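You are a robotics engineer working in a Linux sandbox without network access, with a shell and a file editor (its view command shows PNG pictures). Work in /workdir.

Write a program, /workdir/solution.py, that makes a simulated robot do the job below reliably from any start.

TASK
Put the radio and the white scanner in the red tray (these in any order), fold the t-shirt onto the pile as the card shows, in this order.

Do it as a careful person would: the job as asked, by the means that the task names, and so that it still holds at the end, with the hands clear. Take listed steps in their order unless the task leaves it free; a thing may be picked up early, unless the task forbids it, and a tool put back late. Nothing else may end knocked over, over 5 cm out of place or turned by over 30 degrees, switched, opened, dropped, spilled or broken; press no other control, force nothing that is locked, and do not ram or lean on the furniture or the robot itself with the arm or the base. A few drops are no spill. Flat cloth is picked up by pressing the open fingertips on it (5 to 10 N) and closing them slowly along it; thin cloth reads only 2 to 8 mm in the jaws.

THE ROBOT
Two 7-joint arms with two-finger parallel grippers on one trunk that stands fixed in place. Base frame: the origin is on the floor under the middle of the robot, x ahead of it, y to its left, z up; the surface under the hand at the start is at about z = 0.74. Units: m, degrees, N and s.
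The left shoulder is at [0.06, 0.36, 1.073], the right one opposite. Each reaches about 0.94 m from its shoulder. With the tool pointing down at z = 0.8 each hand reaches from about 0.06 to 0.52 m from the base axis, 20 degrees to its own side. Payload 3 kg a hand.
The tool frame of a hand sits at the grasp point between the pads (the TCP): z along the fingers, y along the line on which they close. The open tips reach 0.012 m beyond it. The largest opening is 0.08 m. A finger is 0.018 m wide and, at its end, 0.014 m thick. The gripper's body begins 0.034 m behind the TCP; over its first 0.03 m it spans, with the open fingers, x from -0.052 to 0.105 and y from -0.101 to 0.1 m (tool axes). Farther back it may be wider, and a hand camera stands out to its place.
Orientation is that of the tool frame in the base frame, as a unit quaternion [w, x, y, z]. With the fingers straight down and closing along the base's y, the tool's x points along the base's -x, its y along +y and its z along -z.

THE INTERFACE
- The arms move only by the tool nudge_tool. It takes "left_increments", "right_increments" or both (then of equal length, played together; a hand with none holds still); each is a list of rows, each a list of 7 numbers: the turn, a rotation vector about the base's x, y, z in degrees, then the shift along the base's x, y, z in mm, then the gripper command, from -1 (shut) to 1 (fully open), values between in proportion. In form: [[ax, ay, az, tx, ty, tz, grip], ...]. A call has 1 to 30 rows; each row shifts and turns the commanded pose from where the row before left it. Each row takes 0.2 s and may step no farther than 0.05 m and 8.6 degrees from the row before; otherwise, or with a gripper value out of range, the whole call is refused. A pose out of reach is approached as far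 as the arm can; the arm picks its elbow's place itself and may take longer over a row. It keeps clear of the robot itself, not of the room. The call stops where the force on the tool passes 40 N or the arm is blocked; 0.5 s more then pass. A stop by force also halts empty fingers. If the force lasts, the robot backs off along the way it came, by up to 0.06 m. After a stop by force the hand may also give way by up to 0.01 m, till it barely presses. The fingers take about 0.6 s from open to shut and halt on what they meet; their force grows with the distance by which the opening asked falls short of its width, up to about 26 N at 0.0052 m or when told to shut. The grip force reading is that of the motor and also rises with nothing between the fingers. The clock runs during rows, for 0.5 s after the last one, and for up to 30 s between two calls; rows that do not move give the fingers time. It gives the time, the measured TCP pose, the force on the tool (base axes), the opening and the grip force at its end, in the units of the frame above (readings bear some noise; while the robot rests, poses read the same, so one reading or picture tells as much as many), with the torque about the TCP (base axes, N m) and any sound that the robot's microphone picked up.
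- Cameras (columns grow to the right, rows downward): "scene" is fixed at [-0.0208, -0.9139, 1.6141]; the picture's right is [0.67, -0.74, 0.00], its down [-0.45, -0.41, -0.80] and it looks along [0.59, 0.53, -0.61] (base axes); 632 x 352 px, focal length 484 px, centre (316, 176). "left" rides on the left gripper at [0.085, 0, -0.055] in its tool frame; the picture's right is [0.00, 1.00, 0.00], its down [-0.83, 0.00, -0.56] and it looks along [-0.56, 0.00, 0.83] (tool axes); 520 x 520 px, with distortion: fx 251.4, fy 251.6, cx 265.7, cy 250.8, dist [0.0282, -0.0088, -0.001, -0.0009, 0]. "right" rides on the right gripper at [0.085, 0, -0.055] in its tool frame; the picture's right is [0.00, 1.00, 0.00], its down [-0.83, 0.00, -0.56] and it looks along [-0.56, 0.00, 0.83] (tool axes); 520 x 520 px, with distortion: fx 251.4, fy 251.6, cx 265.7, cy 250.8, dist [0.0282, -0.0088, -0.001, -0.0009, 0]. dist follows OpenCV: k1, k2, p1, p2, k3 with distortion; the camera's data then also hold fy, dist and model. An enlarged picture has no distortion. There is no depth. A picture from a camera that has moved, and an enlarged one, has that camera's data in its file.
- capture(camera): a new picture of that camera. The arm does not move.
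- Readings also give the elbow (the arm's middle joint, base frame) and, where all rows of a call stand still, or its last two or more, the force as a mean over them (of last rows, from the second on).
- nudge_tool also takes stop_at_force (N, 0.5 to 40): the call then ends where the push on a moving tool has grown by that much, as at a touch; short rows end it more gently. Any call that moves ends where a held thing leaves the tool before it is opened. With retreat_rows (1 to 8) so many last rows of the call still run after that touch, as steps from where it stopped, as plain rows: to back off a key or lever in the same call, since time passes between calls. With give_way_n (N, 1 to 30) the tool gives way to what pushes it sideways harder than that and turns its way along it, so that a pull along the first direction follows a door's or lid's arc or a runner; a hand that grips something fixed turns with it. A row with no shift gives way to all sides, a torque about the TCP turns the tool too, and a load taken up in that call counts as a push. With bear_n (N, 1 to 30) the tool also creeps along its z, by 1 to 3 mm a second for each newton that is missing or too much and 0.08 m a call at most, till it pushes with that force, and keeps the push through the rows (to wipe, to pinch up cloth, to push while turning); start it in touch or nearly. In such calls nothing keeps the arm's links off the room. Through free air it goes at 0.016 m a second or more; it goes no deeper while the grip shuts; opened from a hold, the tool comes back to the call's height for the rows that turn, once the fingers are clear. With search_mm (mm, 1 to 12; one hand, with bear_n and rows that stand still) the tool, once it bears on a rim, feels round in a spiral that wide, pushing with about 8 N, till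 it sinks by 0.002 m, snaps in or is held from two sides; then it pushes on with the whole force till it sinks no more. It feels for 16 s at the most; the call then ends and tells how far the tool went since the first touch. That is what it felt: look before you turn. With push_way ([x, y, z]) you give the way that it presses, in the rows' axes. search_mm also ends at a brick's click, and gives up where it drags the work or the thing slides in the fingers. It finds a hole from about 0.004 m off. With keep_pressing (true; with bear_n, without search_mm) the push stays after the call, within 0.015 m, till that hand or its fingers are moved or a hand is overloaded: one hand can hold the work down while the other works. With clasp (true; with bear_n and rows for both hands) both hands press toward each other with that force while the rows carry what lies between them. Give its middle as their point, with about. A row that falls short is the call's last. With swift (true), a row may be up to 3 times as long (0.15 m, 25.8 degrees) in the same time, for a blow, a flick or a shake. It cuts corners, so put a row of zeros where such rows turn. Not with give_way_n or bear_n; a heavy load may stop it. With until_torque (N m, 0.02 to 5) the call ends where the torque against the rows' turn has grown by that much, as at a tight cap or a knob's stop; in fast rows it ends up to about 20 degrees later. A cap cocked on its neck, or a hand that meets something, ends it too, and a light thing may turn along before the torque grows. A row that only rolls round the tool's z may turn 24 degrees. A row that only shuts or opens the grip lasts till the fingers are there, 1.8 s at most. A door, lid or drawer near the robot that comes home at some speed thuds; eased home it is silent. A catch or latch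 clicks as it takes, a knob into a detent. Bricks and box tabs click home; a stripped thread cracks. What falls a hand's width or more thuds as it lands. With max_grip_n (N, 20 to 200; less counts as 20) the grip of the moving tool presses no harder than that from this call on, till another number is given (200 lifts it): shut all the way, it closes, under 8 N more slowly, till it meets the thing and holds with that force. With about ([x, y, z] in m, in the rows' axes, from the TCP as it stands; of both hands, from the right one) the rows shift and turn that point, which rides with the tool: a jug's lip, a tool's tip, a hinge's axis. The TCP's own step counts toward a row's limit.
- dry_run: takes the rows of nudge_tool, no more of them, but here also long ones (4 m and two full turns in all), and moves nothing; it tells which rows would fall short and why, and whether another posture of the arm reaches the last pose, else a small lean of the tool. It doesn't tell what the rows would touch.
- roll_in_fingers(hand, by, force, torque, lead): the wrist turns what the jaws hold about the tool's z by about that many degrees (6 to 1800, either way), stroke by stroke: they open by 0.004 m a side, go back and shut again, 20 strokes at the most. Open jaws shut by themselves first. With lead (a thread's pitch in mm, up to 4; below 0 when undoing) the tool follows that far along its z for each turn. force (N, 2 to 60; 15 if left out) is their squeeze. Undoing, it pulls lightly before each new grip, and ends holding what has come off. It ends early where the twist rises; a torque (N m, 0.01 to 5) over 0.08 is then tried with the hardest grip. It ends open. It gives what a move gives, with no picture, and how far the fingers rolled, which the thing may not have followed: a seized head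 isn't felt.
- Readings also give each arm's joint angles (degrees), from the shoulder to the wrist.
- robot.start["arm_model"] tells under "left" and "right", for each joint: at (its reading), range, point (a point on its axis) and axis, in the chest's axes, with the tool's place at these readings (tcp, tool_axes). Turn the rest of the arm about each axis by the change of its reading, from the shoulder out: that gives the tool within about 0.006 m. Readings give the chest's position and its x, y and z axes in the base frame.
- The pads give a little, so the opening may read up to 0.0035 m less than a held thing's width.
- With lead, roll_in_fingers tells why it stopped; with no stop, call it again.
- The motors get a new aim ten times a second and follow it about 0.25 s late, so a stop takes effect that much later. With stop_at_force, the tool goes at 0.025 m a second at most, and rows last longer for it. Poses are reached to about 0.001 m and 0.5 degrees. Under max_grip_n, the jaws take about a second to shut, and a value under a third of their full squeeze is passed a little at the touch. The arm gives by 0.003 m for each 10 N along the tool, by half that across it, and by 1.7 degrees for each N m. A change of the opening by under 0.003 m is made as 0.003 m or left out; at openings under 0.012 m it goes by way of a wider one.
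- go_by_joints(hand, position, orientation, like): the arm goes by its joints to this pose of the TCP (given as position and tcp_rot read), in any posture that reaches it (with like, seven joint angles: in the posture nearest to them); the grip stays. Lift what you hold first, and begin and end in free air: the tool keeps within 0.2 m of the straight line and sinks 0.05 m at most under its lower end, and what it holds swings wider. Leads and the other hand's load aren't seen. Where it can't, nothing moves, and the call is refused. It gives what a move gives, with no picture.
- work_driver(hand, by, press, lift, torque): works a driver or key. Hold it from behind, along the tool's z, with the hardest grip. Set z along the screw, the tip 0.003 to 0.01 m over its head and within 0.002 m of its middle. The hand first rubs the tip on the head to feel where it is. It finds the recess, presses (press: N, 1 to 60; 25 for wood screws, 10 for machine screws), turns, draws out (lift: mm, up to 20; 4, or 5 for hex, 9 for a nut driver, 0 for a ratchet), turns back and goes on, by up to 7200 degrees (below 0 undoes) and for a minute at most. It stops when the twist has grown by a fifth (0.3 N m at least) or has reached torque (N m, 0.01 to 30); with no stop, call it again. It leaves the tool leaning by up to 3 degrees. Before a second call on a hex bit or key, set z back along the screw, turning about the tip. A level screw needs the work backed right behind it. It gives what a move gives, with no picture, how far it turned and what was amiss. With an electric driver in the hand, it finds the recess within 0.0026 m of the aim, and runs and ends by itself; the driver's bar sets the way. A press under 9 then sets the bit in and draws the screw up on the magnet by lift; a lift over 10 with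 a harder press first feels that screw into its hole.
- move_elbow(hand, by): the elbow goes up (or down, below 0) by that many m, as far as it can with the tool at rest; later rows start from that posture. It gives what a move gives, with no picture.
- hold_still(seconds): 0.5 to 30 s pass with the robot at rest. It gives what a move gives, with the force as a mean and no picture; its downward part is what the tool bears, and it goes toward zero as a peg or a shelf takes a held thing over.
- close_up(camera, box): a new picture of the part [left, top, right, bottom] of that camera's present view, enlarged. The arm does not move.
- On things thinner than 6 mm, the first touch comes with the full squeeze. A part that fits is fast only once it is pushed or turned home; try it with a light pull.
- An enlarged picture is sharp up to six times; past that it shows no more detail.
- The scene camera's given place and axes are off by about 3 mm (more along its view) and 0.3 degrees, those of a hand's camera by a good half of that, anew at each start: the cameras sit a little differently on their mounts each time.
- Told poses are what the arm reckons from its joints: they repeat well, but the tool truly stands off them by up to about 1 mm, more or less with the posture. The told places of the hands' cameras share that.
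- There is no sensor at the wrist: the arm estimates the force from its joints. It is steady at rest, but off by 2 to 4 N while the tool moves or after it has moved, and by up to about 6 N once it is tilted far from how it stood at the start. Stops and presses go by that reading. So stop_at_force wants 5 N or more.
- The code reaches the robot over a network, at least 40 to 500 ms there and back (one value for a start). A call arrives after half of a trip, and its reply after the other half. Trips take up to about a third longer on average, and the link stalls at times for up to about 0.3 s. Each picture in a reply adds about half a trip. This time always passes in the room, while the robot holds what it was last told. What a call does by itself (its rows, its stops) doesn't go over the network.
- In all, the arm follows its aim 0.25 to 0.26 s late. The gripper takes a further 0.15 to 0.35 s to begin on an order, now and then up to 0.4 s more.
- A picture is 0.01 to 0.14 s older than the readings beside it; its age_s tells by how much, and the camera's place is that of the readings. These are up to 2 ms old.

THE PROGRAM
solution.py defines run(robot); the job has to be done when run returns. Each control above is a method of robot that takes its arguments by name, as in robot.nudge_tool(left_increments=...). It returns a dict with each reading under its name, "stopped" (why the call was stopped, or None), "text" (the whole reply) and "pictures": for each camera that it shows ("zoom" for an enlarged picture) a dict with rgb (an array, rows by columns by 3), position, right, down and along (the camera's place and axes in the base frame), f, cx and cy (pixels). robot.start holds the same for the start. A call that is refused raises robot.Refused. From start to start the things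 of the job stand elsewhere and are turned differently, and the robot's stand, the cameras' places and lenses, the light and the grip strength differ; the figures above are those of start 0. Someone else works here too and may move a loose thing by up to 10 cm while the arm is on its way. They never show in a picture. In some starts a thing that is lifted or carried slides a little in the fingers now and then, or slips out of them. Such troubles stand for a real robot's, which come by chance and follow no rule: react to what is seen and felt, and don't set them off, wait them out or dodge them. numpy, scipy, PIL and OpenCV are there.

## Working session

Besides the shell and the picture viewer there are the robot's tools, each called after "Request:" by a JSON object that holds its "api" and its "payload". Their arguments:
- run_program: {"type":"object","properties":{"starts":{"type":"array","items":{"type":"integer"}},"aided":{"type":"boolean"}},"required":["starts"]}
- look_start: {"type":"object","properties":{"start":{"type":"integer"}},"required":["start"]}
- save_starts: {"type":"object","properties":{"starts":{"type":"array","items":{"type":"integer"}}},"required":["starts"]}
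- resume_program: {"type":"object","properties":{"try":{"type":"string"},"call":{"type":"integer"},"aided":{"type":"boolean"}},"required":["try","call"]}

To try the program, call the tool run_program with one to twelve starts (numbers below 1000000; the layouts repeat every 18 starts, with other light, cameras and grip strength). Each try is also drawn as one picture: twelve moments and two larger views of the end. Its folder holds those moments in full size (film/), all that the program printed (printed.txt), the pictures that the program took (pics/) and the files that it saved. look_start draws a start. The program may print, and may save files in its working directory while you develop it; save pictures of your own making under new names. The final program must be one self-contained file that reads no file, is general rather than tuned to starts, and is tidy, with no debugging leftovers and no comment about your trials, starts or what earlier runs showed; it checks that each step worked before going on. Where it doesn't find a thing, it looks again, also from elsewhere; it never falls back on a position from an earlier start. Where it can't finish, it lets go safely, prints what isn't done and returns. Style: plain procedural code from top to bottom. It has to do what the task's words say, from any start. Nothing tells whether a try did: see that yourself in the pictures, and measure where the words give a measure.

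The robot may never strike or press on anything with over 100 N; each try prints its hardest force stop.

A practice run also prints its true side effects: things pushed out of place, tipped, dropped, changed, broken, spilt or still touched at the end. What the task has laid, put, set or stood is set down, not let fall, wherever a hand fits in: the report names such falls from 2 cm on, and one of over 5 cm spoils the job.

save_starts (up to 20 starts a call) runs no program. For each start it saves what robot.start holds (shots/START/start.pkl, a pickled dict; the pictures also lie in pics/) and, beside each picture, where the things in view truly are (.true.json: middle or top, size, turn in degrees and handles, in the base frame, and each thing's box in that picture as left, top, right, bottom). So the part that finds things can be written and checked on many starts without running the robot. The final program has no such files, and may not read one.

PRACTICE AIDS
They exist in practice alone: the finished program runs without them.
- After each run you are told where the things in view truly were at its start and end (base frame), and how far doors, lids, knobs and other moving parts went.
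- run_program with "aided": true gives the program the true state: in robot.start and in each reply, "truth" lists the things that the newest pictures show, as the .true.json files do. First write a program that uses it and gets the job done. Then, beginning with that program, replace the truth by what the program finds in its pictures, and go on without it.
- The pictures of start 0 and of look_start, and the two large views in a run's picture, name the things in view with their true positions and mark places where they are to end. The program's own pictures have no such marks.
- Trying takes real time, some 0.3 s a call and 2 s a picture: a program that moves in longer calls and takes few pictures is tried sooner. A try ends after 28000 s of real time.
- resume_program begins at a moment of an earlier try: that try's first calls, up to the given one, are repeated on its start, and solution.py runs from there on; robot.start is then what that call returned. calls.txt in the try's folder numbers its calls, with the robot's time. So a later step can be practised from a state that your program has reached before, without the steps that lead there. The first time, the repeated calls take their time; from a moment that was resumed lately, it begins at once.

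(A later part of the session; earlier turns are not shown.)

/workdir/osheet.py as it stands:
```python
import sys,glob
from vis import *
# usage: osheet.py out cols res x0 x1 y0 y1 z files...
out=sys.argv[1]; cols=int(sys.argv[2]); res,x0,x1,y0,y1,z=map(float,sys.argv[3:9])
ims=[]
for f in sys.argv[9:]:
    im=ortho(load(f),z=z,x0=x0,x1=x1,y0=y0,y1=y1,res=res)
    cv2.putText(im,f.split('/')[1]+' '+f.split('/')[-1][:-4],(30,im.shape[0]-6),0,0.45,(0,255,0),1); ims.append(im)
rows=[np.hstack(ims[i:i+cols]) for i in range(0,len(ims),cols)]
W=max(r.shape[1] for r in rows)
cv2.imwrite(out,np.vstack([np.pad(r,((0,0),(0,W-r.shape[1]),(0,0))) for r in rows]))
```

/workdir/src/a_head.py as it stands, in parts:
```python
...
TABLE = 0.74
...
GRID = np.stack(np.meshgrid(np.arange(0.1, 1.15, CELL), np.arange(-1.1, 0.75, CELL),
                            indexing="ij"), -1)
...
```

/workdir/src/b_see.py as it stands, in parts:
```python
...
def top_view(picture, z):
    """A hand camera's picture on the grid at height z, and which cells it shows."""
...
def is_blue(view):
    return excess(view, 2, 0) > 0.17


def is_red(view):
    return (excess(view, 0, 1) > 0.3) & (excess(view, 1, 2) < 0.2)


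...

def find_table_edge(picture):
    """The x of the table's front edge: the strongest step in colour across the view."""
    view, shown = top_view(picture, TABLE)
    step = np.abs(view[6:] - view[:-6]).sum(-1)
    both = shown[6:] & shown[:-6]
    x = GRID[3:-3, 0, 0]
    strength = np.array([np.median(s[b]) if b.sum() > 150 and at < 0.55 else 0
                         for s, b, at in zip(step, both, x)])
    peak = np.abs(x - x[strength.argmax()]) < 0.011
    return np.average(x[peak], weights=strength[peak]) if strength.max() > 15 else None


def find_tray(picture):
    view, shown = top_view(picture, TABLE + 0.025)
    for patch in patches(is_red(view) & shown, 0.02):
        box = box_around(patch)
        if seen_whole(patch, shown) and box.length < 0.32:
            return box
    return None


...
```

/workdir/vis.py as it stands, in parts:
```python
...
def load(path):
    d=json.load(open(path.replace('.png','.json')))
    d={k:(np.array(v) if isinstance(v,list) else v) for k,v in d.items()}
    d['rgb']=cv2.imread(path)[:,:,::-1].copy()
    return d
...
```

```bash
cd /workdir && cat exp011.py && cat lib.py
```

```text
import os, itertools
def P(xy,z): return [xy[0],xy[1],z]
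def arc(p,q,R0,R1,high=0.85,angles=(45,80,110,140,165),end=0.768):
    p,q=np.array(p[:2]),np.array(q[:2]); c=(p+q)/2; r=np.linalg.norm(q-p)/2
    sl=Slerp([0,180],Rot.concatenate([R0,R1]))
    W=[(P(c+(p-c)*np.cos(np.radians(t)),0.757+high*r*np.sin(np.radians(t))+0.008*t/180),sl(t)) for t in angles]
    return W+[(P(q,end),R1)]
def look(x,y,z,near,h='right',zz=0.743):
    other=([0.45,0.45,1.15],ori(0),1)
    return blue(survey(h,x=x,y=y,z=z,other=other),zz,near)
def pile_at(c,z=0.772):
    pts=blue(survey('right',x=c[0]+0.1,y=c[1],z=1.22,other=([0.45,0.45,1.15],ori(0),1)),z,c)
    a=(edge(pts,90)[0]+edge(pts,270)[0]+edge(pts,180)[0]-540)/3
    l,r,n=edge(pts,a+90),edge(pts,a+270),edge(pts,a+180)
    q=(meet(n,l)+meet(n,r))/2; L=(pts@u2(a)).max()-q@u2(a); c=q+u2(a)*L/2
    W=np.linalg.norm(meet(n,l,0.17)-meet(n,r,0.17))
    note('pile',c.round(4),round(a,1),round(L,4),round(W,4))
    return c,a,L,W
def stow():
    tray=truth('red tray')['centre']
    for name,dx in (('radio',-0.055),('white scanner',0.055)):
      for k in range(4):
        t=truth(name) if k==0 else [t for t in S['robot'].capture(camera='left')['truth'] if t['name']==name][0]
        c=np.array(t['centre']); yaw=(t['yaw']+90)%180-90
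        R=ori(yaw)
        move('down',left=[(c+[0,0,0.12],R,1),([*c[:2],0.756],R,1)])
        move('shut',left=(None,None,-1),rows=1)
        yaw2=90 if yaw>45 else -90 if yaw<-45 else 0
        q=np.array([tray[0]+dx,tray[1],0.762])
        r=move('carry',left=[([*c[:2],0.80],),(q+[0,0,0.04],ori(yaw2)),(q,)])
        move('up',left=[(None,None,0.6),(None,None,0.6),(pos('left')+[0,0,0.15],)])
        if not r['stopped']: break
def run(robot):
    init(robot)
    k=(int(os.getcwd().split('start')[-1])//18)%12
    fclose,wc,path=list(itertools.product(('y','x'),(0.03,0.042,0.055),(0,1)))[k]
    note(fclose,wc,path)
    stow()
    sh=truth('blue t-shirt'); tray=truth('red tray')['centre']
    xe=tray[0]-0.245; dy=tray[1]-0.37
    home,home_a,Lp,Wp=pile_at(np.array([xe+0.225,-0.62+dy]))
    H=np.array(sh['own_corners'][1]); T=np.array(sh['own_corners'][2])
    a=ang(T-H)-33.6
    Ra=Rot.from_euler('z',a,degrees=True)
    pS=T+Ra.apply([0.056,-0.054,0]); uS=0.118; vS=0.275
    pH=H+0.03*unit(a+45)+0.017*unit(a-45); uH,vH=0.65,0.223
    l,t=lean_for('right',pS)
    RS=ori(a+25,l,a+25)
    move('park',right=([pS[0]-0.05,pS[1]-0.05,0.95],RS,g(0.05)))
    pinch(right=(pS,RS))
    RH=ori(min(a+45,ang(pH-SH['left'])+100))
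    move('carryS',right=[(pos('right')+[0,0,0.08],),([T[0]-0.05,T[1]-0.44,1.04],ori(-60))],left=[([0.45,0.35,1.05],None,g(0.05)),([0.4,0.1,0.92],RH)])
    pinch(left=(pH,RH))
    yH=0.25+dy-0.03; yS=yH-(uH-uS)-0.005; dv=vS-vH
    xn=max(0.345,xe+0.07); xc=xn+0.24; xf=xc+0.14
    x0=xe-0.02
    move('lift',left=[(pos('left')+[0,0.02,0.1],),([xe+0.12,yH-0.12,1.1],ori(-45)),([x0,yH,1.40],ori(-90)),([x0,yH,1.28],)],
         right=[(pos('right')+[0,0,0.03],),([xe+0.25,yS-0.05,1.25],),([x0+0.03,yS,1.40+dv],ori(-90)),([x0+0.03,yS,1.28+dv],)])
    RL=ori(-90,30,0)
    xH=xc+vH; xS=xc+vS
    move('lay',left=[([xH-0.24,yH,1.0],),([xH-0.025,yH,0.85],RL)]+arc([xH,yH],[2*xf-xH+0.01,yH],RL,ori(-90,20,0),angles=(80,110,140,165)),
         right=[([xS-0.24,yS,1.0],),([xS-0.025,yS,0.85],RL)]+arc([xS,yS],[2*xf-xS+0.005,yS],RL,ori(-90,20,0),angles=(80,110,140,165)),step=0.035)
    release(left=[-0.02,0,0.005],right=[-0.02,0,0.005])
    # near fold
    W=0.278
    pts=look(0.6,-0.1+dy,1.28,[xc,dy-0.1])
    far=edge(pts,0,0.05,0.9); b=far[0]
    low=end(pts,b+90,0.25); low=end(low,b+180,0.2)
    side=edge(low,b+180); hem=edge(low,b+90)
    pH=meet(side,hem,0.017,0.03)
    ac,o=profile(pts,b-90); rS=0.135; vs=far[1]-W-rS
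    pS=vs*u2(b)+(np.interp(vs,ac,o)-0.022)*u2(b-90)
    note('far',np.round([far,side,hem,pH,pS],4).tolist())
    mirror=lambda p,less:p+(2*(far[1]-W-p@u2(b))-less)*u2(b)
    RH=ori(b-90)
    move('over',left=(P(pH+[0.05,0],0.9),RH,g(0.05)),right=(P(pS+[0.05,0],0.9),RH,g(0.05)))
    pinch(left=(pH,RH),right=(pS,RH))
    move('nearfold',left=arc(pH,mirror(pH,0),RH,ori(b-90,20,180)),right=arc(pS,mirror(pS,0.018),RH,ori(b-90,20,180),end=0.772),step=0.03)
    release(left=[0.02,0,0.005],right=[0.02,0,0.005])
    # hem fold
    pts=look(0.62,-0.1+dy,1.28,[xc,dy-0.1],zz=0.745)
    far=edge(pts,0); near=edge(pts,180); b=(far[0]+near[0]-180)/2
    low=end(pts,b+90,0.15)
    hem=edge(low,b+90); top=(pts@u2(b+90)).min()
    pL=meet(edge(low,b),hem,0.03,0.015); pR=meet(edge(low,b+180),hem,0.03,0.015)
    note('strip',np.round([far,near,hem,pL,pR],4).tolist(),top)
    RL=ori(b-180); RR=ori(b)
    move('over',left=[([0.55,0.35+dy,1.0],ori(-90),g(0.045)),(P(pL,0.88),RL)],right=[([0.5,-0.1+dy,1.0],RR,g(0.045)),(P(pR-[0,0.25],0.92),)])
    pinch(left=(pL,RL),w=0.045,z=0.755)
    RL=ori(b-180,30,-90); RR1=ori(b,20,90)
    move('lean',left=[(P(pL,0.775),),(P(pL,0.785),RL)],right=[(None,),(P(pR-[0,0.02],0.83),ori(b,10,90))])
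    pinch(right=(pR,ori(b,10,90)),w=0.045,z=0.758)
    e=u2(b+90); L=pL@e-top; D=0.23
    d1=D-0.105; d2=D-L+0.22
    move('drag',left=[(P(pL,0.84),),(P(pL+e*d1*0.5,0.98),),(P(pL+e*d1,1.03),),(P(pL+e*(d1-0.2),1.04),),(P(pL+e*d2,0.97),)],
         right=[(P(pR,0.84),RR1),(P(pR+e*d1*0.5,0.98),),(P(pR+e*d1,1.03),),(P(pR+e*(d1-0.2),1.04),),(P(pR+e*d2,0.97),)],step=0.035)
    pic=snap('left'); pts=blue(pic,0.744,(pL+pR)/2+e*(d2-0.12))
    pts=pts[(pts@e>pL@e+d2-0.33)&(pts@e<pL@e+d2-0.03)]; top=(pts@e).min()
    r=robot.capture(camera='scene'); neck=np.array([t for t in r['truth'] if t['name']=='blue t-shirt'][0]['neck'][:2])
    d3=(neck@e-0.018)+0.035-pL@e
    note('neck',neck,'top',top,neck@e-0.018,d3)
    RL2=ori(b-180,20,-25); RR2=ori(b,20,70)
    move('land',left=[(P(pL+e*(d3+0.06),0.86),RL2),(P(pL+e*d3,0.78),)],right=[(P(pR+e*(d3+0.06),0.86),RR2),(P(pR+e*d3,0.78),)],step=0.03)
    release(left=[0,-0.02,0.005],right=[0,-0.02,0.005])
    move('clear',left=([0.6,0.2,1.0],ori(-90)),right=([0.5,-0.2,1.0],))
    pts=look(0.65,0.0+dy,1.2,[xc,dy],zz=0.75)
    far=edge(pts,0); near=edge(pts,180); b=(far[0]+near[0]-180)/2
    fo=edge(pts,b+90); top=(pts@u2(b+90)).min()
    note('packet',np.round([far,near,fo],4).tolist(),top)
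    # pile nearer
    yp=pts[:,1].min()-0.03-Wp/2
    f=u2(home_a); s=u2(home_a+90); q=home-s*(Wp/2+0.009); R=ori(home_a+90)
    move('behind',right=[(P(q-s*0.03,0.95),R,1),(P(q-s*0.03,0.80),)])
    move('slide',right=[(P(q-s*0.03,0.76),),(P(q+[0,yp-home[1]],0.76),),(P(q+[0,yp-home[1]-0.02],0.76),),(P(q+[0,yp-home[1]-0.02],0.86),)],step=0.025)
    pc,pa,_,_=pile_at(np.array([home[0],yp]))
    # turn over
    e=u2(b+90); ins=wc/2-0.008
    if fclose=='y':
        pL=meet(near,fo,0.03,ins); pR=meet(far,fo,0.03,ins); yl=yr=b
        RL=ori(yl); RR=ori(yr,lean_for('right',pR)[0]+5,b)
    else:
        pL=meet(near,fo,ins,0.022); pR=meet(far,fo,ins,0.022); yl=b-90; yr=b+90
        RL=ori(yl); RR=ori(yr,lean_for('right',pR)[0]+10,b+90)
    move('over',left=(P(pL,0.9),RL,g(wc)),right=([0.68,-0.15+dy,1.0],RR,g(wc)))
    pinch(left=(pL,RL),w=wc,z=0.758)
    RL=ori(yl,25,b-90)
    move('lean',left=[(P(pL,0.77),),(P(pL,0.775),RL)],right=[(None,),(P(pR,0.84),)])
    pinch(right=(pR,RR),w=wc,z=0.758)
    snap('scene')
    half=np.linalg.norm(pL-pR)/2+(0.004 if fclose=='y' else 0); m=(pL+pR)/2
    f=u2(pa); q=pc-f*Lp/2; hang=q+f*(Lp+(0.04 if path==0 else 0.015))
    Wl=[];Wr=[]
    def at(m,z,turn,ll,lr):
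        u=u2(b+turn)*half
        Wl.append((P(m-u,z),ori(yl+turn,*ll))); Wr.append((P(m+u,z),ori(yr+turn,*lr)))
    tt=pa-90-b
    at(m-e*0.02,0.85,0,(25,-90),(20,45)); at(m-e*0.12,1.02,0,(25,-90),(20,45)); m1=m-e*0.26; at(m1,1.17,0,(25,-90),(20,45))
    for t in (0.33,0.67,1): at(m1+(hang-m1)*t,1.17,tt*t,(25+15*t,-90+55*t),(20,45-45*t))
    move('raise',left=Wl,right=Wr,step=0.035); snap('scene')
    Wl=[];Wr=[]
    if path==0:
        at(hang,1.125,tt,(40,-35),(20,0)); at(q+f*0.27,1.06,tt,(30,-25),(20,0))
    else: at(q+f*0.27,1.05,tt,(30,-25),(20,0))
    at(q+f*0.13,0.94,tt,(20,-15),(10,0)); at(q+f*0.04,0.85,tt,(15,0),(0,0)); at(q+f*0.01,0.805,tt,(15,0),(0,0))
    move('place',left=Wl,right=Wr,step=0.025); snap('scene')
    release(w=0.04,left=[-0.025,0,0.01],right=[-0.025,0,0.01])
    move('clear',left=[([0.4,0.0,1.05],),([0.45,0.3,1.1],ori(-45))],right=[([0.45,yp-0.1,1.05],),([0.55,yp-0.05,1.15],ori(0))])
    pile_at(pc,0.785)
    # pile back
    s=u2(pa+90); q=pc+s*(Wp/2+0.009); R=ori(pa+90,30,pa-90); d=home-pc
    move('beside',right=[(P(q+s*0.04,0.95),R,1),(P(q+s*0.04,0.80),)])
    move('slide',right=[(P(q+s*0.04,0.7615),),(P(q+s*0.005,0.7615),),(P(q+d+s*0.005,0.7615),),(P(q+d+s*0.03,0.7615),),(P(q+d+s*0.05,0.86),)],step=0.025)
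    pile_at(home,0.785)
    snap('scene')
import numpy as np, time, cv2
from scipy.spatial.transform import Rotation as Rot, Slerp
TABLE=0.74
DOWN=Rot.from_quat([0,1,0,0])
SH={'left':np.array([0.06,0.36,1.073]),'right':np.array([0.06,-0.36,1.073])}
S={}
def init(robot):
    S['robot']=robot; S['r']=robot.start; S['t']=time.time()
    S['grip']={h:(1.0 if robot.start[h+'_opening']>0.07 else -1.0 if robot.start[h+'_opening']<0.02 else robot.start[h+'_opening']/0.04-1) for h in SH}
def pos(h): return np.array(S['r'][h+'_position'])
def rot(h):
    q=S['r'][h+'_tcp_rot']; return Rot.from_quat([*q[1:],q[0]])
def ori(yaw=0,lean=0,toward=0):
    """fingers down, turned by yaw about z; tips lean by `lean` toward compass direction `toward`"""
    a=np.radians(toward)
    return Rot.from_rotvec(np.radians(lean)*np.array([np.sin(a),-np.cos(a),0]))*Rot.from_euler('z',yaw,degrees=True)*DOWN
def log(tag):
    r=S['r']
    print('%-12s t=%.1f real=%.0f'%(tag,r['clock'],time.time()-S['t']),*['%s %s F%s o%.4f'%(h[0],np.round(pos(h),3),r[h+'_wrist_force'],r[h+'_opening']) for h in SH],r['stopped'] or '',file=open('log.txt','a'))
def play(paths,tag='',**kw):
    """paths: hand -> list of (p,R,grip), one per row"""
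    n=len(next(iter(paths.values())))
    for i in range(0,n,30):
        args={}
        for h,path in paths.items():
            p,R=(pos(h),rot(h)) if i==0 else path[i-1][:2]
            rows=[]
            for q,Q,g in path[i:i+30]:
                rows.append([*map(float,(Q*R.inv()).as_rotvec(degrees=True)),*map(float,(np.array(q)-p)*1000),float(g)]); p,R=np.array(q),Q
            args[h+'_increments']=rows; S['grip'][h]=rows[-1][6]
        S['r']=S['robot'].nudge_tool(**args,**kw); log(tag)
        off=max(np.linalg.norm(pos(h)-np.array(path[min(i+29,n-1)][0])) for h,path in paths.items())
        if off>0.008 and not S['r']['stopped']: note('   SHORT %.3f'%off,' | '.join(l for l in S['r']['text'].split('\n') if not l.startswith(('left_','right_','chest','clock')) and 'allow a turn' not in l)[:300])
        if S['r']['stopped'] or off>0.008: break
    return S['r']
def move(tag='',step=0.045,rows=1,left=None,right=None,**kw):
    """left/right: list of waypoints (p,R,grip) with None = keep; equal counts"""
    W={h:w for h,w in (('left',left),('right',right)) if w is not None}
    W={h:([w] if isinstance(w,tuple) else w) for h,w in W.items()}
    cur={h:(pos(h),rot(h),S['grip'][h]) for h in W}; paths={h:[] for h in W}
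    for k in range(len(next(iter(W.values())))):
        nxt={h:tuple(c if w is None else w for c,w in zip(cur[h],list(W[h][k])+[None]*3)) for h in W}
        n=max(rows,*[int(np.ceil(max(np.linalg.norm(np.array(nxt[h][0])-cur[h][0])/step,np.degrees((nxt[h][1]*cur[h][1].inv()).magnitude())/8))) for h in W])
        for h in W:
            p0,R0,g0=cur[h]; p1,R1,g1=nxt[h]; rv=(R1*R0.inv()).as_rotvec()
            for i in range(1,n+1):
                t=i/n; paths[h].append((np.array(p0)*(1-t)+np.array(p1)*t,Rot.from_rotvec(rv*t)*R0,g0*(1-t)+g1*t))
        cur=nxt
    return play(paths,tag,**kw)
def snap(cam):
    r=S['robot'].capture(camera=cam)
    if 'truth' in r:
        for t in r['truth']:
            if t['name']=='blue t-shirt': open('truth.txt','a').write('%s %s\n'%(r.get('clock',S['r']['clock']),t))
    return r['pictures'][cam]
def truth(name):
    return [t for t in S['robot'].start['truth'] if t['name']==name and 'centre' in t][0]
def stow():
    tray=truth('red tray')['centre']
    for name,dx in (('radio',-0.055),('white scanner',0.055)):
        t=truth(name); c=np.array(t['centre']); yaw=(t['yaw']+90)%180-90
        R=ori(yaw)
        move('above',left=(c+[0,0,0.12],R,1)); move('down',left=([*c[:2],0.756],R,1))
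        move('shut',left=(None,None,-1),rows=1)
        yaw2=90 if yaw>45 else -90 if yaw<-45 else 0
        g=np.array([tray[0]+dx,tray[1],0.762])
        move('carry',left=[([*c[:2],0.85],),(g+[0,0,0.09],ori(yaw2)),(g,)])
        move('open',left=(None,None,0.6)); move('up',left=(g+[0,0,0.15],))
def g(w): return w/0.04-1
def unit(a): return np.array([np.cos(np.radians(a)),np.sin(np.radians(a)),0])
def ang(v): return np.degrees(np.arctan2(v[1],v[0]))
def lean_for(h,p):
    d=np.hypot(*(np.array(p[:2])-SH[h][:2]))
    return float(np.interp(d,[0.77,0.84,0.87],[0,20,35])),ang(np.array(p[:2])-SH[h][:2])
def note(*a): print(*a,file=open('log.txt','a'))
def pinch(tag='pinch',w=0.05,z=0.7535,mode=0,**hands):
    """hands: h=(xy,R); from above"""
    W={}
    for h,(p,R) in hands.items():
        W[h]=[([p[0],p[1],z+0.05],R,g(w)),([p[0],p[1],z+0.007],)]
    move(tag+' near',**W)
    play({h:[([p[0],p[1],z+0.002],R,g(w)),([p[0],p[1],z],R,g(w))] for h,(p,R) in hands.items()},tag+' press')
    for k in range(3):
        if mode==0: r=play({h:[(pos(h),rot(h),-1)] for h in hands},tag+' shut')
        elif mode==1: r=play({h:[(pos(h),rot(h),-1)] for h in hands},tag+' shut',max_grip_n=200)
        else: r=play({h:[(pos(h),Rot.from_euler('z',0.6*(i%2),degrees=True)*rot(h),g(w*f)) for i,f in enumerate((0.8,0.6,0.4,0.2,0.0,0,0) if k==0 else (0,))] for h in hands},tag+' shut')
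        if not r['stopped']: break
def survey(h,x=0.5,y=-0.1,z=1.28,other=None):
    W={h:([x,y,z],ori(0,15,180),1)}
    if other: W['left' if h=='right' else 'right']=other
    move('survey',**W)
    return snap(h)
def release(w=0.03,up=0.08,**hands):
    move('open',**{h:(None,None,g(w)) for h in hands})
    move('up',**{h:[(pos(h)+np.array(d),),(pos(h)+np.array(d)+[0,0,up],)] for h,d in hands.items()},step=0.03)
```

```bash
cd /workdir && cat tmp/t.py && cat solution.py | tail -80
```

```text
import sys,glob,json; sys.path.insert(0,'.')
from vis import load
exec(open('src/a_head.py').read()+open('src/b_see.py').read())
import time
for k in range(216,234):
    d=glob.glob(f'runs/01[56]_start{k}')[0]
    T={t['name']:t for t in json.load(open(d+'/truth0.json')) if 'centre' in t}
    L=load(sorted(glob.glob(d+'/pics/*_left.png'))[-1]); R=[load(f) for f in sorted(glob.glob(d+'/pics/*_right.png'))]
    t0=time.time()
    xe=now['table_edge']=find_table_edge(L); tr=find_tray(L); c=np.array(T['red tray']['centre'][:2])
    s='%d xe %+.3f tray %s %.1f %.3f %.3f'%(k-216,xe-c[0]+0.245,((tr.middle-c)*1000).round(),tr.yaw,tr.length,tr.width)
    for n,m in (('radio','radio'),('scanner','white scanner')):
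        b=find_thing(L,n); y=T[m]['yaw']
        if b is None: s+=' %s NONE'%n; continue
        e=b.middle-T[m]['centre'][:2]
        s+=' | %s %3.0f %3.0f %5.1f %.3f %.3f'%(n[0],e@heading(y)*1000,e@heading(y+90)*1000,nearest_turn(b.yaw-y,0),b.length,b.width)
    pile=find_pile(R[2])
    if pile is None: s+=' nopile'; pile=Box(np.array([c[0],c[1]-0.95]),0,0.35,0.275)
    p=find_shirt(R[1],pile)
    if p is None: s+=' noshirt'
    else:
        Ht,Tt=(np.array(T['blue t-shirt']['own_corners'][i][:2]) for i in (1,2)); a=bearing(Tt-Ht)-33.6
        pS=Tt+0.056*heading(a)-0.054*heading(a+90); pH=Ht+0.03*heading(a+45)+0.017*heading(a-45)
        A=corner(p,90); B=corner(p,180)
        for C,q in ((A,pS),(B,pH)):
            s+=' | None' if C is None else ' | %4.0f %4.0f %s'%(bearing(C.ahead)-a,bearing(C.behind)-a,(np.linalg.solve(np.array([C.ahead,C.behind]).T,q-C.tip)*1000).round())
    print(s,'%.1fs'%(time.time()-t0))
        yaw2=90 if yaw>45 else -90 if yaw<-45 else 0
        g=np.array([tray[0]+dx,tray[1],0.762])
        move('carry',left=[([*c[:2],0.85],),(g+[0,0,0.09],ori(yaw2)),(g,)])
        move('open',left=(None,None,0.6)); move('up',left=(g+[0,0,0.15],))
def g(w): return w/0.04-1
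def unit(a): return np.array([np.cos(np.radians(a)),np.sin(np.radians(a)),0])
def ang(v): return np.degrees(np.arctan2(v[1],v[0]))
def lean_for(h,p):
    d=np.hypot(*(np.array(p[:2])-SH[h][:2]))
    return float(np.interp(d,[0.77,0.84,0.87],[0,20,35])),ang(np.array(p[:2])-SH[h][:2])
def note(*a): print(*a,file=open('log.txt','a'))
def pinch(tag='pinch',w=0.05,z=0.7535,mode=0,**hands):
    """hands: h=(xy,R); from above"""
    W={}
    for h,(p,R) in hands.items():
        W[h]=[([p[0],p[1],z+0.05],R,g(w)),([p[0],p[1],z+0.007],)]
    move(tag+' near',**W)
    play({h:[([p[0],p[1],z+0.002],R,g(w)),([p[0],p[1],z],R,g(w))] for h,(p,R) in hands.items()},tag+' press')
    for k in range(3):
        if mode==0: r=play({h:[(pos(h),rot(h),-1)] for h in hands},tag+' shut')
        elif mode==1: r=play({h:[(pos(h),rot(h),-1)] for h in hands},tag+' shut',max_grip_n=200)
        else: r=play({h:[(pos(h),Rot.from_euler('z',0.6*(i%2),degrees=True)*rot(h),g(w*f)) for i,f in enumerate((0.8,0.6,0.4,0.2,0.0,0,0) if k==0 else (0,))] for h in hands},tag+' shut')
        if not r['stopped']: break
def survey(h,x=0.5,y=-0.1,z=1.28,other=None):
    W={h:([x,y,z],ori(0,15,180),1)}
    if other: W['left' if h=='right' else 'right']=other
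    move('survey',**W)
    return snap(h)
def release(w=0.03,up=0.08,**hands):
    move('open',**{h:(None,None,g(w)) for h in hands})
    move('up',**{h:[(pos(h)+np.array(d),),(pos(h)+np.array(d)+[0,0,up],)] for h,d in hands.items()},step=0.03)
RES=0.002
def project(pic,P):
    d=np.asarray(P,float)-pic['position']
    z=d@pic['along']; zz=np.maximum(z,0.01); x=d@pic['right']/zz; y=d@pic['down']/zz
    if pic.get('dist') is not None:
        k1,k2,p1,p2,k3=pic['dist']; r2=np.minimum(x*x+y*y,2.5); gain=1+k1*r2+k2*r2**2+k3*r2**3
        x,y=x*gain+2*p1*x*y+p2*(r2+2*x*x), y*gain+p1*(r2+2*y*y)+2*p2*x*y
    return np.stack([np.where(z>0.01,pic['f']*x+pic['cx'],-1e4),pic.get('fy',pic['f'])*y+pic['cy']],-1)
GRID=np.stack(np.meshgrid(np.arange(0.1,1.15,RES),np.arange(-1.05,0.75,RES),indexing='ij'),-1)
def top_view(pic,z):
    uv=project(pic,np.dstack([GRID,np.full(GRID.shape[:2],z)])).astype(np.float32)
    return cv2.remap(np.asarray(pic['rgb'],np.float32),uv[...,0],uv[...,1],cv2.INTER_LINEAR)
def blue(pic,z,near):
    im=cv2.GaussianBlur(top_view(pic,z),(0,0),0.8)
    m=((im[...,2]-im[...,0])/(im[...,2]+im[...,0]+10)>0.17).astype(np.uint8)
    m=cv2.morphologyEx(m,cv2.MORPH_OPEN,np.ones((3,3),np.uint8))
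    n,lab,st,_=cv2.connectedComponentsWithStats(m)
    blobs=[GRID[lab==i] for i in range(1,n) if st[i,4]*RES**2>0.01]
    return min(blobs,key=lambda b:np.linalg.norm(b-near,axis=1).min())
def u2(a): return np.array([np.cos(np.radians(a)),np.sin(np.radians(a))])
def profile(pts,out):
    """outermost points toward `out` (deg): arrays of (across, outward)"""
    o=pts@u2(out); a=pts@u2(out+90); k=np.floor(a/0.004).astype(int); k0=k.min()
    top=np.full(k.max()-k0+1,-9.0); np.maximum.at(top,k-k0,o)
    ok=top>-9
    return (np.arange(len(top))[ok]+k0+0.5)*0.004,top[ok]+RES/2
def edge(pts,out,lo=0.15,hi=0.85):
    """straight line through the outline on the side `out`: (outward angle, offset)"""
    from scipy.stats import theilslopes
    a,o=profile(pts,out); s=(a-a[0])/(a[-1]-a[0]); m=(s>=lo)&(s<=hi)
    a,o=a[m],o[m]; k=theilslopes(o,a)[0]; b=np.median(o-k*a)
    good=np.abs(o-k*a-b)<max(0.004,np.median(np.abs(o-k*a-b))*1.5)
    k,b=np.polyfit(a[good],o[good],1)
    return out-np.degrees(np.arctan(k)),b/np.hypot(1,k)
def meet(e1,e2,d1=0,d2=0):
    return np.linalg.solve([u2(e1[0]),u2(e2[0])],[e1[1]-d1,e2[1]-d2])
def end(pts,out,depth):
    d=pts@u2(out); return pts[d>d.max()-depth]
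import json
def home(h,p,R):
    q=R.as_quat()
    S['r']=S['robot'].go_by_joints(hand=h,position=list(map(float,p)),orientation=[float(q[3]),*map(float,q[:3])],like=[0,0,0,100,0,60,0]); log('home'); note(S['r'][h+'_joint angles'])
def run(robot):
    init(robot)
    json.dump(robot.start['truth'],open('truth0.json','w'))
    home('left',[0.52,0.22,1.28],ori(0,15,180)); snap('left')
    home('left',[0.45,0.45,1.15],ori(0))
    home('right',[0.6,-0.2,1.28],ori(0,15,180)); snap('right')
    home('right',[0.6,-0.62,1.25],ori(0,15,180)); snap('right')
```

```bash
cd /workdir && cat vis.py && cat stage.py && cat > tmp/t2.py <<'E'
import sys,glob,json; sys.path.insert(0,'.')
from vis import load
exec(open('src/a_head.py').read()+open('src/b_see.py').read())
ims=[]
for k in (216,217,219,229,232,233):
    d=glob.glob(f'runs/01[56]_start{k}')[0]
    L=load(sorted(glob.glob(d+'/pics/*_left.png'))[-1])
    v,s=top_view(L,TABLE)
    v=v*np.where(s,1,0.4)[...,None]
    ims.append(cv2.resize(v[::-1,::-1].astype(np.uint8),None,fx=0.6,fy=0.6))
cv2.imwrite('tmp/o.png',np.vstack([np.hstack(ims[:3]),np.hstack(ims[3:])])[...,::-1])
E
python3 tmp/t2.py
```

```text
import cv2, json, numpy as np
def load(path):
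    d=json.load(open(path.replace('.png','.json')))
    d={k:(np.array(v) if isinstance(v,list) else v) for k,v in d.items()}
    d['rgb']=cv2.imread(path)[:,:,::-1].copy()
    return d
def project(pic,P):
    d=np.asarray(P,float)-pic['position']
    z=d@pic['along']; x=d@pic['right']/z; y=d@pic['down']/z
    if pic.get('dist') is not None:
        k1,k2,p1,p2,k3=pic['dist']; r2=np.minimum(x*x+y*y,2.5); g=1+k1*r2+k2*r2**2+k3*r2**3
        x,y=x*g+2*p1*x*y+p2*(r2+2*x*x), y*g+p1*(r2+2*y*y)+2*p2*x*y
    u=pic['f']*x+pic['cx']; v=pic.get('fy',pic['f'])*y+pic['cy']
    u=np.where(z>0.01,u,-1e4)
    return np.stack([u,v],-1)
def ortho(pic,z=0.742,x0=0.1,x1=1.1,y0=-0.9,y1=0.7,res=0.0015,grid=True):
    xs=np.arange(x1,x0,-res); ys=np.arange(y1,y0,-res)
    X,Y=np.meshgrid(xs,ys,indexing='ij')
    uv=project(pic,np.stack([X,Y,np.full_like(X,z)],-1)).astype(np.float32)
    im=cv2.remap(pic['rgb'][:,:,::-1],uv[...,0],uv[...,1],cv2.INTER_CUBIC)
    if grid:
        ov=im.copy()
        for x in np.arange(np.ceil(x0*10)/10,x1,0.1):
            r=int(round((x1-x)/res)); cv2.line(ov,(0,r),(im.shape[1],r),(0,255,255),1); cv2.putText(im,'%.1f'%x,(2,r-2),0,0.4,(0,0,255),1)
        for y in np.arange(np.ceil(y0*10)/10,y1,0.1):
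            c=int(round((y1-y)/res)); cv2.line(ov,(c,0),(c,im.shape[0]),(0,255,255),1); cv2.putText(im,'%.1f'%y,(c+2,12),0,0.4,(0,0,255),1)
        im=cv2.addWeighted(im,0.75,ov,0.25,0)
    return im
import sys,glob,subprocess
# stage.py run idx cam out cols res x0 x1 y0 y1 z [starts...]
run,idx,cam,out=sys.argv[1:5]; rest=sys.argv[5:12]; starts=sys.argv[12:]
ds=[f'runs/{run}_start{k}' for k in starts] or sorted(glob.glob(f'runs/{run}_start*'),key=lambda s:int(s.split('start')[-1]))
F=[]
for d in ds:
    f=sorted(glob.glob(f'{d}/pics/*_{cam}.png'))
    if len(f)>int(idx)>=-len(f): F.append(f[int(idx)])
subprocess.run(['python3','osheet.py',out,*rest,*F])
```

View /workdir/tmp/o.png

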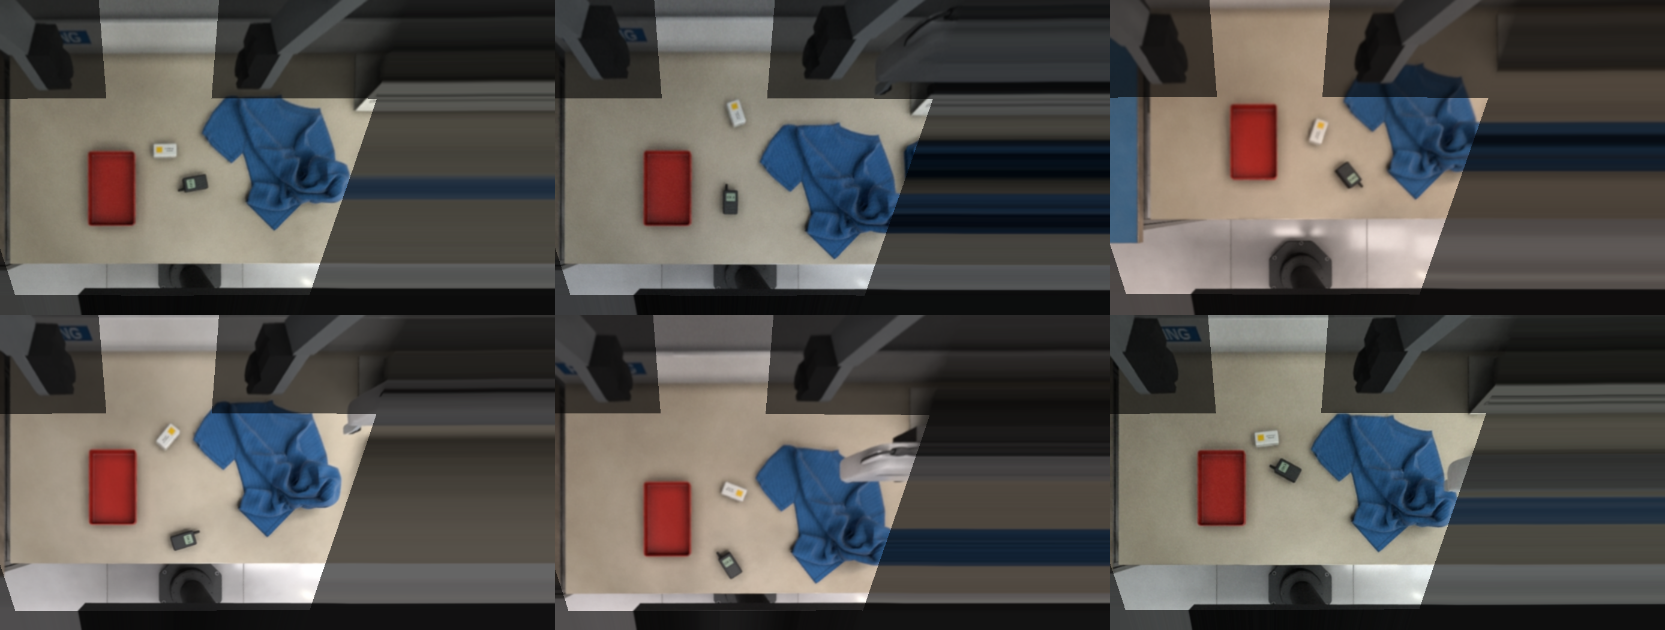

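```bash
cd /workdir && python3 - <<'E'
s=open('src/b_see.py').read()
old=s[s.index('def find_table_edge'):s.index('def find_tray')]
new='''def find_table_edge(picture):
    """The x of the table's front edge: the farthest step in colour across the near view."""
    view, shown = top_view(picture, TABLE)
    step = np.abs(view[6:] - view[:-6]).sum(-1)
    both = shown[6:] & shown[:-6]
    x = GRID[3:-3, 0, 0]
    strength = np.array([np.median(s[b]) if b.sum() > 150 and at < 0.55 else 0
                         for s, b, at in zip(step, both, x)])
    if strength.max() < 18:
        return None
    peak = np.abs(x - x[strength >= 18].max() + 0.006) < 0.011
    return np.average(x[peak], weights=strength[peak])


'''
open('src/b_see.py','w').write(s.replace(old,new))
E
python3 tmp/t.py; cat > tmp/t3.py <<'E'
import sys,glob,json; sys.path.insert(0,'.')
from vis import load
exec(open('src/a_head.py').read()+open('src/b_see.py').read())
for k in range(216,234):
    d=glob.glob(f'runs/01[56]_start{k}')[0]
    L=load(sorted(glob.glob(d+'/pics/*_left.png'))[-1])
    view, shown = top_view(L, TABLE)
    step = np.abs(view[6:] - view[:-6]).sum(-1)
    both = shown[6:] & shown[:-6]
    x = GRID[3:-3, 0, 0]
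    strength = np.array([np.median(s[b]) if b.sum() > 150 and at < 0.55 else 0 for s, b, at in zip(step, both, x)])
    xe=find_table_edge(L)
    print(k,round(xe,3),strength[np.abs(x-xe)<0.01].max().round(),strength[x>xe+0.02].max().round())
E
python3 tmp/t3.py
```

```text
0 xe -0.005 tray [-2. -0.] 0.0 0.237 0.149 | r  -1   0  -1.3 0.091 0.051 | s   0   3  -1.0 0.073 0.043 | -138  -34 [ 17. 108.] |  -45   45 [18. 31.] 0.3s
1 xe -0.006 tray [-1. -2.] 0.0 0.239 0.149 | r -10  -0   1.0 0.083 0.049 | s  -3  -4  -1.3 0.081 0.043 | -137  -34 [ 15. 108.] |  -45   45 [18. 34.] 0.2s
2 xe -0.006 tray [-1.  1.] 0.0 0.239 0.147 | r -12  -1  -0.2 0.085 0.053 | s  -0  -7   0.0 0.076 0.041 nopile | -139  -33 [ 15. 107.] |  -45   45 [18. 28.] 0.2s
3 xe -0.006 tray [-3. -1.] 0.0 0.239 0.147 | r  -4  -3  -0.1 0.093 0.057 | s   1  -4   0.6 0.078 0.041 | -139  -33 [ 13. 100.] |  -45   45 [12. 31.] 0.3s
4 xe -0.004 tray [ 1. -4.] 0.0 0.239 0.153 | r -11   1   1.0 0.079 0.053 | s   4   1   1.4 0.076 0.043 nopile | -137  -34 [ 19. 108.] |  -45   45 [18. 30.] 0.2s
5 xe -0.004 tray [ 1. -1.] 0.0 0.239 0.151 | r -10   4  -3.0 0.081 0.053 | s  -1  -5  -0.6 0.077 0.043 | -138  -35 [ 13. 105.] |  -45   45 [16. 27.] 0.3s
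6 xe -0.005 tray [-1. -0.] 0.0 0.239 0.149 | r  -4  -1  -0.5 0.090 0.051 | s  -1   1   1.1 0.076 0.044 nopile | -137  -33 [ 14. 104.] |  -45   45 [13. 31.] 0.2s
7 xe -0.004 tray [-0.  0.] 0.0 0.237 0.149 | r  -4   4   1.6 0.088 0.057 | s  -0  -0   1.4 0.076 0.044 | -138  -33 [ 18. 102.] |  -45   45 [13. 29.] 0.3s
8 xe -0.003 tray [-0. -2.] 0.0 0.237 0.153 | r -10   3   3.0 0.077 0.051 | s  -0  -2   0.0 0.077 0.043 | -137  -34 [ 16. 104.] |  -45   45 [15. 28.] 0.2s
9 xe +0.113 tray [-3. -1.] 0.0 0.239 0.151 radio NONE | s  -2   7  -0.2 0.075 0.041 nopile | -137  -33 [ 15. 103.] |  -46   44 [13. 30.] 0.3s
10 xe +0.127 tray [-3. -5.] 0.0 0.239 0.151 | r  -7   2   1.0 0.089 0.048 | s  -7   1   1.0 0.075 0.043 | -137  -34 [ 11. 104.] |  -46   44 [14. 30.] 0.3s
11 xe -0.013 tray [-8.  3.] 0.0 0.237 0.147 | r  -0  -4  -0.4 0.086 0.063 | s   4   8   0.0 0.076 0.041 nopile | -137  -32 [ 15. 104.] |  -45   45 [13. 29.] 0.3s
12 xe -0.005 tray [-0. -0.] 0.0 0.241 0.149 | r  -5  -1   0.3 0.095 0.051 | s   3  -2  -1.0 0.076 0.041 | -138  -33 [ 14. 105.] |  -46   44 [17. 30.] 0.3s
13 xe -0.004 tray [ 1. -3.] 0.0 0.239 0.151 | r  -6   4   0.1 0.085 0.058 | s   4  -3  -1.1 0.077 0.044 | -138  -35 [ 14. 103.] |  -45   45 [15. 31.] 0.3s
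14 xe -0.002 tray [ 3. -1.] 0.0 0.239 0.151 | r  -1  -1   1.2 0.095 0.050 | s  -1  -4  -1.0 0.076 0.043 nopile | -137  -33 [ 16. 103.] |  -45   45 [13. 27.] 0.3s
15 xe -0.004 tray [ 1. -3.] 0.0 0.239 0.151 | r  -8  -3  -0.3 0.087 0.059 | s  -4   2  -0.8 0.077 0.044 | -136  -36 [ 14. 104.] |  -45   45 [13. 25.] 0.3s
16 xe +0.130 tray [-2. -2.] 0.0 0.237 0.149 radio NONE | s   2  -2   0.4 0.076 0.043 nopile | -136  -33 [ 15. 112.] |  -45   45 [21. 33.] 0.3s
17 xe -0.009 tray [-3.  1.] 0.0 0.239 0.151 | r  -9   3  -0.7 0.086 0.054 | s  -2   3  -0.3 0.077 0.049 | -137  -34 [ 13. 105.] |  -45   45 [15. 33.] 0.3s
216 0.27 87.0 7.0
217 0.269 83.0 10.0
218 0.219 81.0 9.0
219 0.419 50.0 10.0
220 0.221 98.0 12.0
221 0.271 96.0 7.0
222 0.22 121.0 11.0
223 0.271 117.0 9.0
224 0.272 99.0 10.0
225 0.338 19.0 16.0
226 0.402 21.0 14.0
227 0.212 77.0 7.0
228 0.22 106.0 9.0
229 0.321 144.0 9.0
230 0.223 97.0 11.0
231 0.271 107.0 15.0
232 0.355 21.0 10.0
233 0.316 140.0 12.0
```

```bash
cd /workdir && python3 - <<'E'
s=open('src/b_see.py').read()
old=s[s.index('def find_table_edge'):s.index('def find_tray')]
new='''def find_table_edge(picture):
    """The x of the table's front edge: the farthest step in colour across the near view."""
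    view, shown = top_view(picture, TABLE)
    plain = shown & ~is_blue(view) & ~is_red(view)
    x = GRID[3:-3, 0, 0]
    strength = np.array([np.abs(np.median(step[both], 0)).sum() if both.sum() > 150 else 0
                         for step, both in zip(view[6:] - view[:-6], plain[6:] & plain[:-6])])
    steps = x[(strength > 22) & (x < 0.55)]
    if not len(steps):
        return None
    peak = np.abs(x - steps.max() + 0.006) < 0.011
    return np.average(x[peak], weights=strength[peak])


'''
open('src/b_see.py','w').write(s.replace(old,new))
E
cat > tmp/t3.py <<'E'
import sys,glob,json; sys.path.insert(0,'.')
from vis import load
exec(open('src/a_head.py').read()+open('src/b_see.py').read())
for k in range(216,234):
    d=glob.glob(f'runs/01[56]_start{k}')[0]
    T={t['name']:t for t in json.load(open(d+'/truth0.json')) if 'centre' in t}
    L=load(sorted(glob.glob(d+'/pics/*_left.png'))[-1])
    view, shown = top_view(L, TABLE)
    plain = shown & ~is_blue(view) & ~is_red(view)
    x = GRID[3:-3, 0, 0]
    strength = np.array([np.abs(np.median(step[both], 0)).sum() if both.sum() > 150 else 0
                         for step, both in zip(view[6:] - view[:-6], plain[6:] & plain[:-6])])
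    xe=find_table_edge(L)
    print(k,round(xe,3),round(xe-T['red tray']['centre'][0]+0.245,3),strength[np.abs(x-xe)<0.01].max().round(),strength[(x>xe+0.02)&(x<0.55)].max().round())
E
python3 tmp/t3.py
```

```text
216 0.27 -0.005 29.0 5.0
217 0.268 -0.007 29.0 6.0
218 0.216 -0.009 43.0 4.0
219 0.415 -0.01 25.0 7.0
220 0.219 -0.006 41.0 6.0
221 0.271 -0.004 23.0 5.0
222 0.22 -0.005 41.0 7.0
223 0.271 -0.004 46.0 4.0
224 0.273 -0.002 54.0 8.0
225 0.214 -0.011 39.0 6.0
226 0.269 -0.006 73.0 11.0
227 0.211 -0.014 50.0 4.0
228 0.219 -0.006 73.0 5.0
229 0.32 -0.005 32.0 3.0
230 0.223 -0.002 39.0 6.0
231 0.27 -0.005 44.0 7.0
232 0.218 -0.007 34.0 7.0
233 0.315 -0.01 27.0 8.0
```

```bash
cd /workdir && python3 - <<'E'
s=open('src/b_see.py').read()
old=s[s.index('def find_table_edge'):s.index('def find_tray')]
new='''def find_table_edge(picture):
    """The x of the table's front edge: the farthest step in colour across the near view."""
    view, shown = top_view(picture, TABLE)
    near_colour = cv2.dilate((is_blue(view) | is_red(view)).astype(np.uint8), np.ones((11, 11)))
    plain = shown & (near_colour == 0)
    change = np.abs(view[6:] - view[:-6]).sum(-1)
    strength = np.array([np.median(row[both]) if both.sum() > 120 else 0
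                         for row, both in zip(change, plain[6:] & plain[:-6])])
    x = GRID[3:-3, 0, 0]
    steps = x[(strength > 25) & (x < 0.55)]
    if not len(steps):
        return None
    peak = np.abs(x - steps.max() + 0.006) < 0.011
    return np.average(x[peak], weights=strength[peak])


'''
open('src/b_see.py','w').write(s.replace(old,new))
E
cat > tmp/t3.py <<'E'
import sys,glob,json; sys.path.insert(0,'.')
from vis import load
exec(open('src/a_head.py').read()+open('src/b_see.py').read())
for k in range(216,234):
    d=glob.glob(f'runs/01[56]_start{k}')[0]
    T={t['name']:t for t in json.load(open(d+'/truth0.json')) if 'centre' in t}
    L=load(sorted(glob.glob(d+'/pics/*_left.png'))[-1])
    view, shown = top_view(L, TABLE)
    near_colour = cv2.dilate((is_blue(view) | is_red(view)).astype(np.uint8), np.ones((11, 11)))
    plain = shown & (near_colour == 0)
    change = np.abs(view[6:] - view[:-6]).sum(-1)
    strength = np.array([np.median(row[both]) if both.sum() > 120 else 0
                         for row, both in zip(change, plain[6:] & plain[:-6])])
    x = GRID[3:-3, 0, 0]
    xe=find_table_edge(L)
    print(k,round(xe,3),round(xe-T['red tray']['centre'][0]+0.245,3),strength[np.abs(x-xe)<0.01].max().round(),strength[(x>xe+0.02)&(x<0.55)].max().round())
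E
python3 tmp/t3.py
```

```text
216 0.27 -0.005 87.0 5.0
217 0.268 -0.007 83.0 6.0
218 0.219 -0.006 103.0 11.0
219 0.418 -0.007 57.0 8.0
220 0.221 -0.004 98.0 8.0
221 0.271 -0.004 108.0 6.0
222 0.22 -0.005 121.0 6.0
223 0.271 -0.004 117.0 6.0
224 0.272 -0.003 99.0 6.0
225 0.217 -0.008 106.0 7.0
226 0.269 -0.006 105.0 8.0
227 0.212 -0.013 89.0 5.0
228 0.22 -0.005 116.0 6.0
229 0.321 -0.004 144.0 6.0
230 0.223 -0.002 97.0 6.0
231 0.27 -0.005 107.0 7.0
232 0.22 -0.005 101.0 8.0
233 0.316 -0.009 140.0 8.0
```

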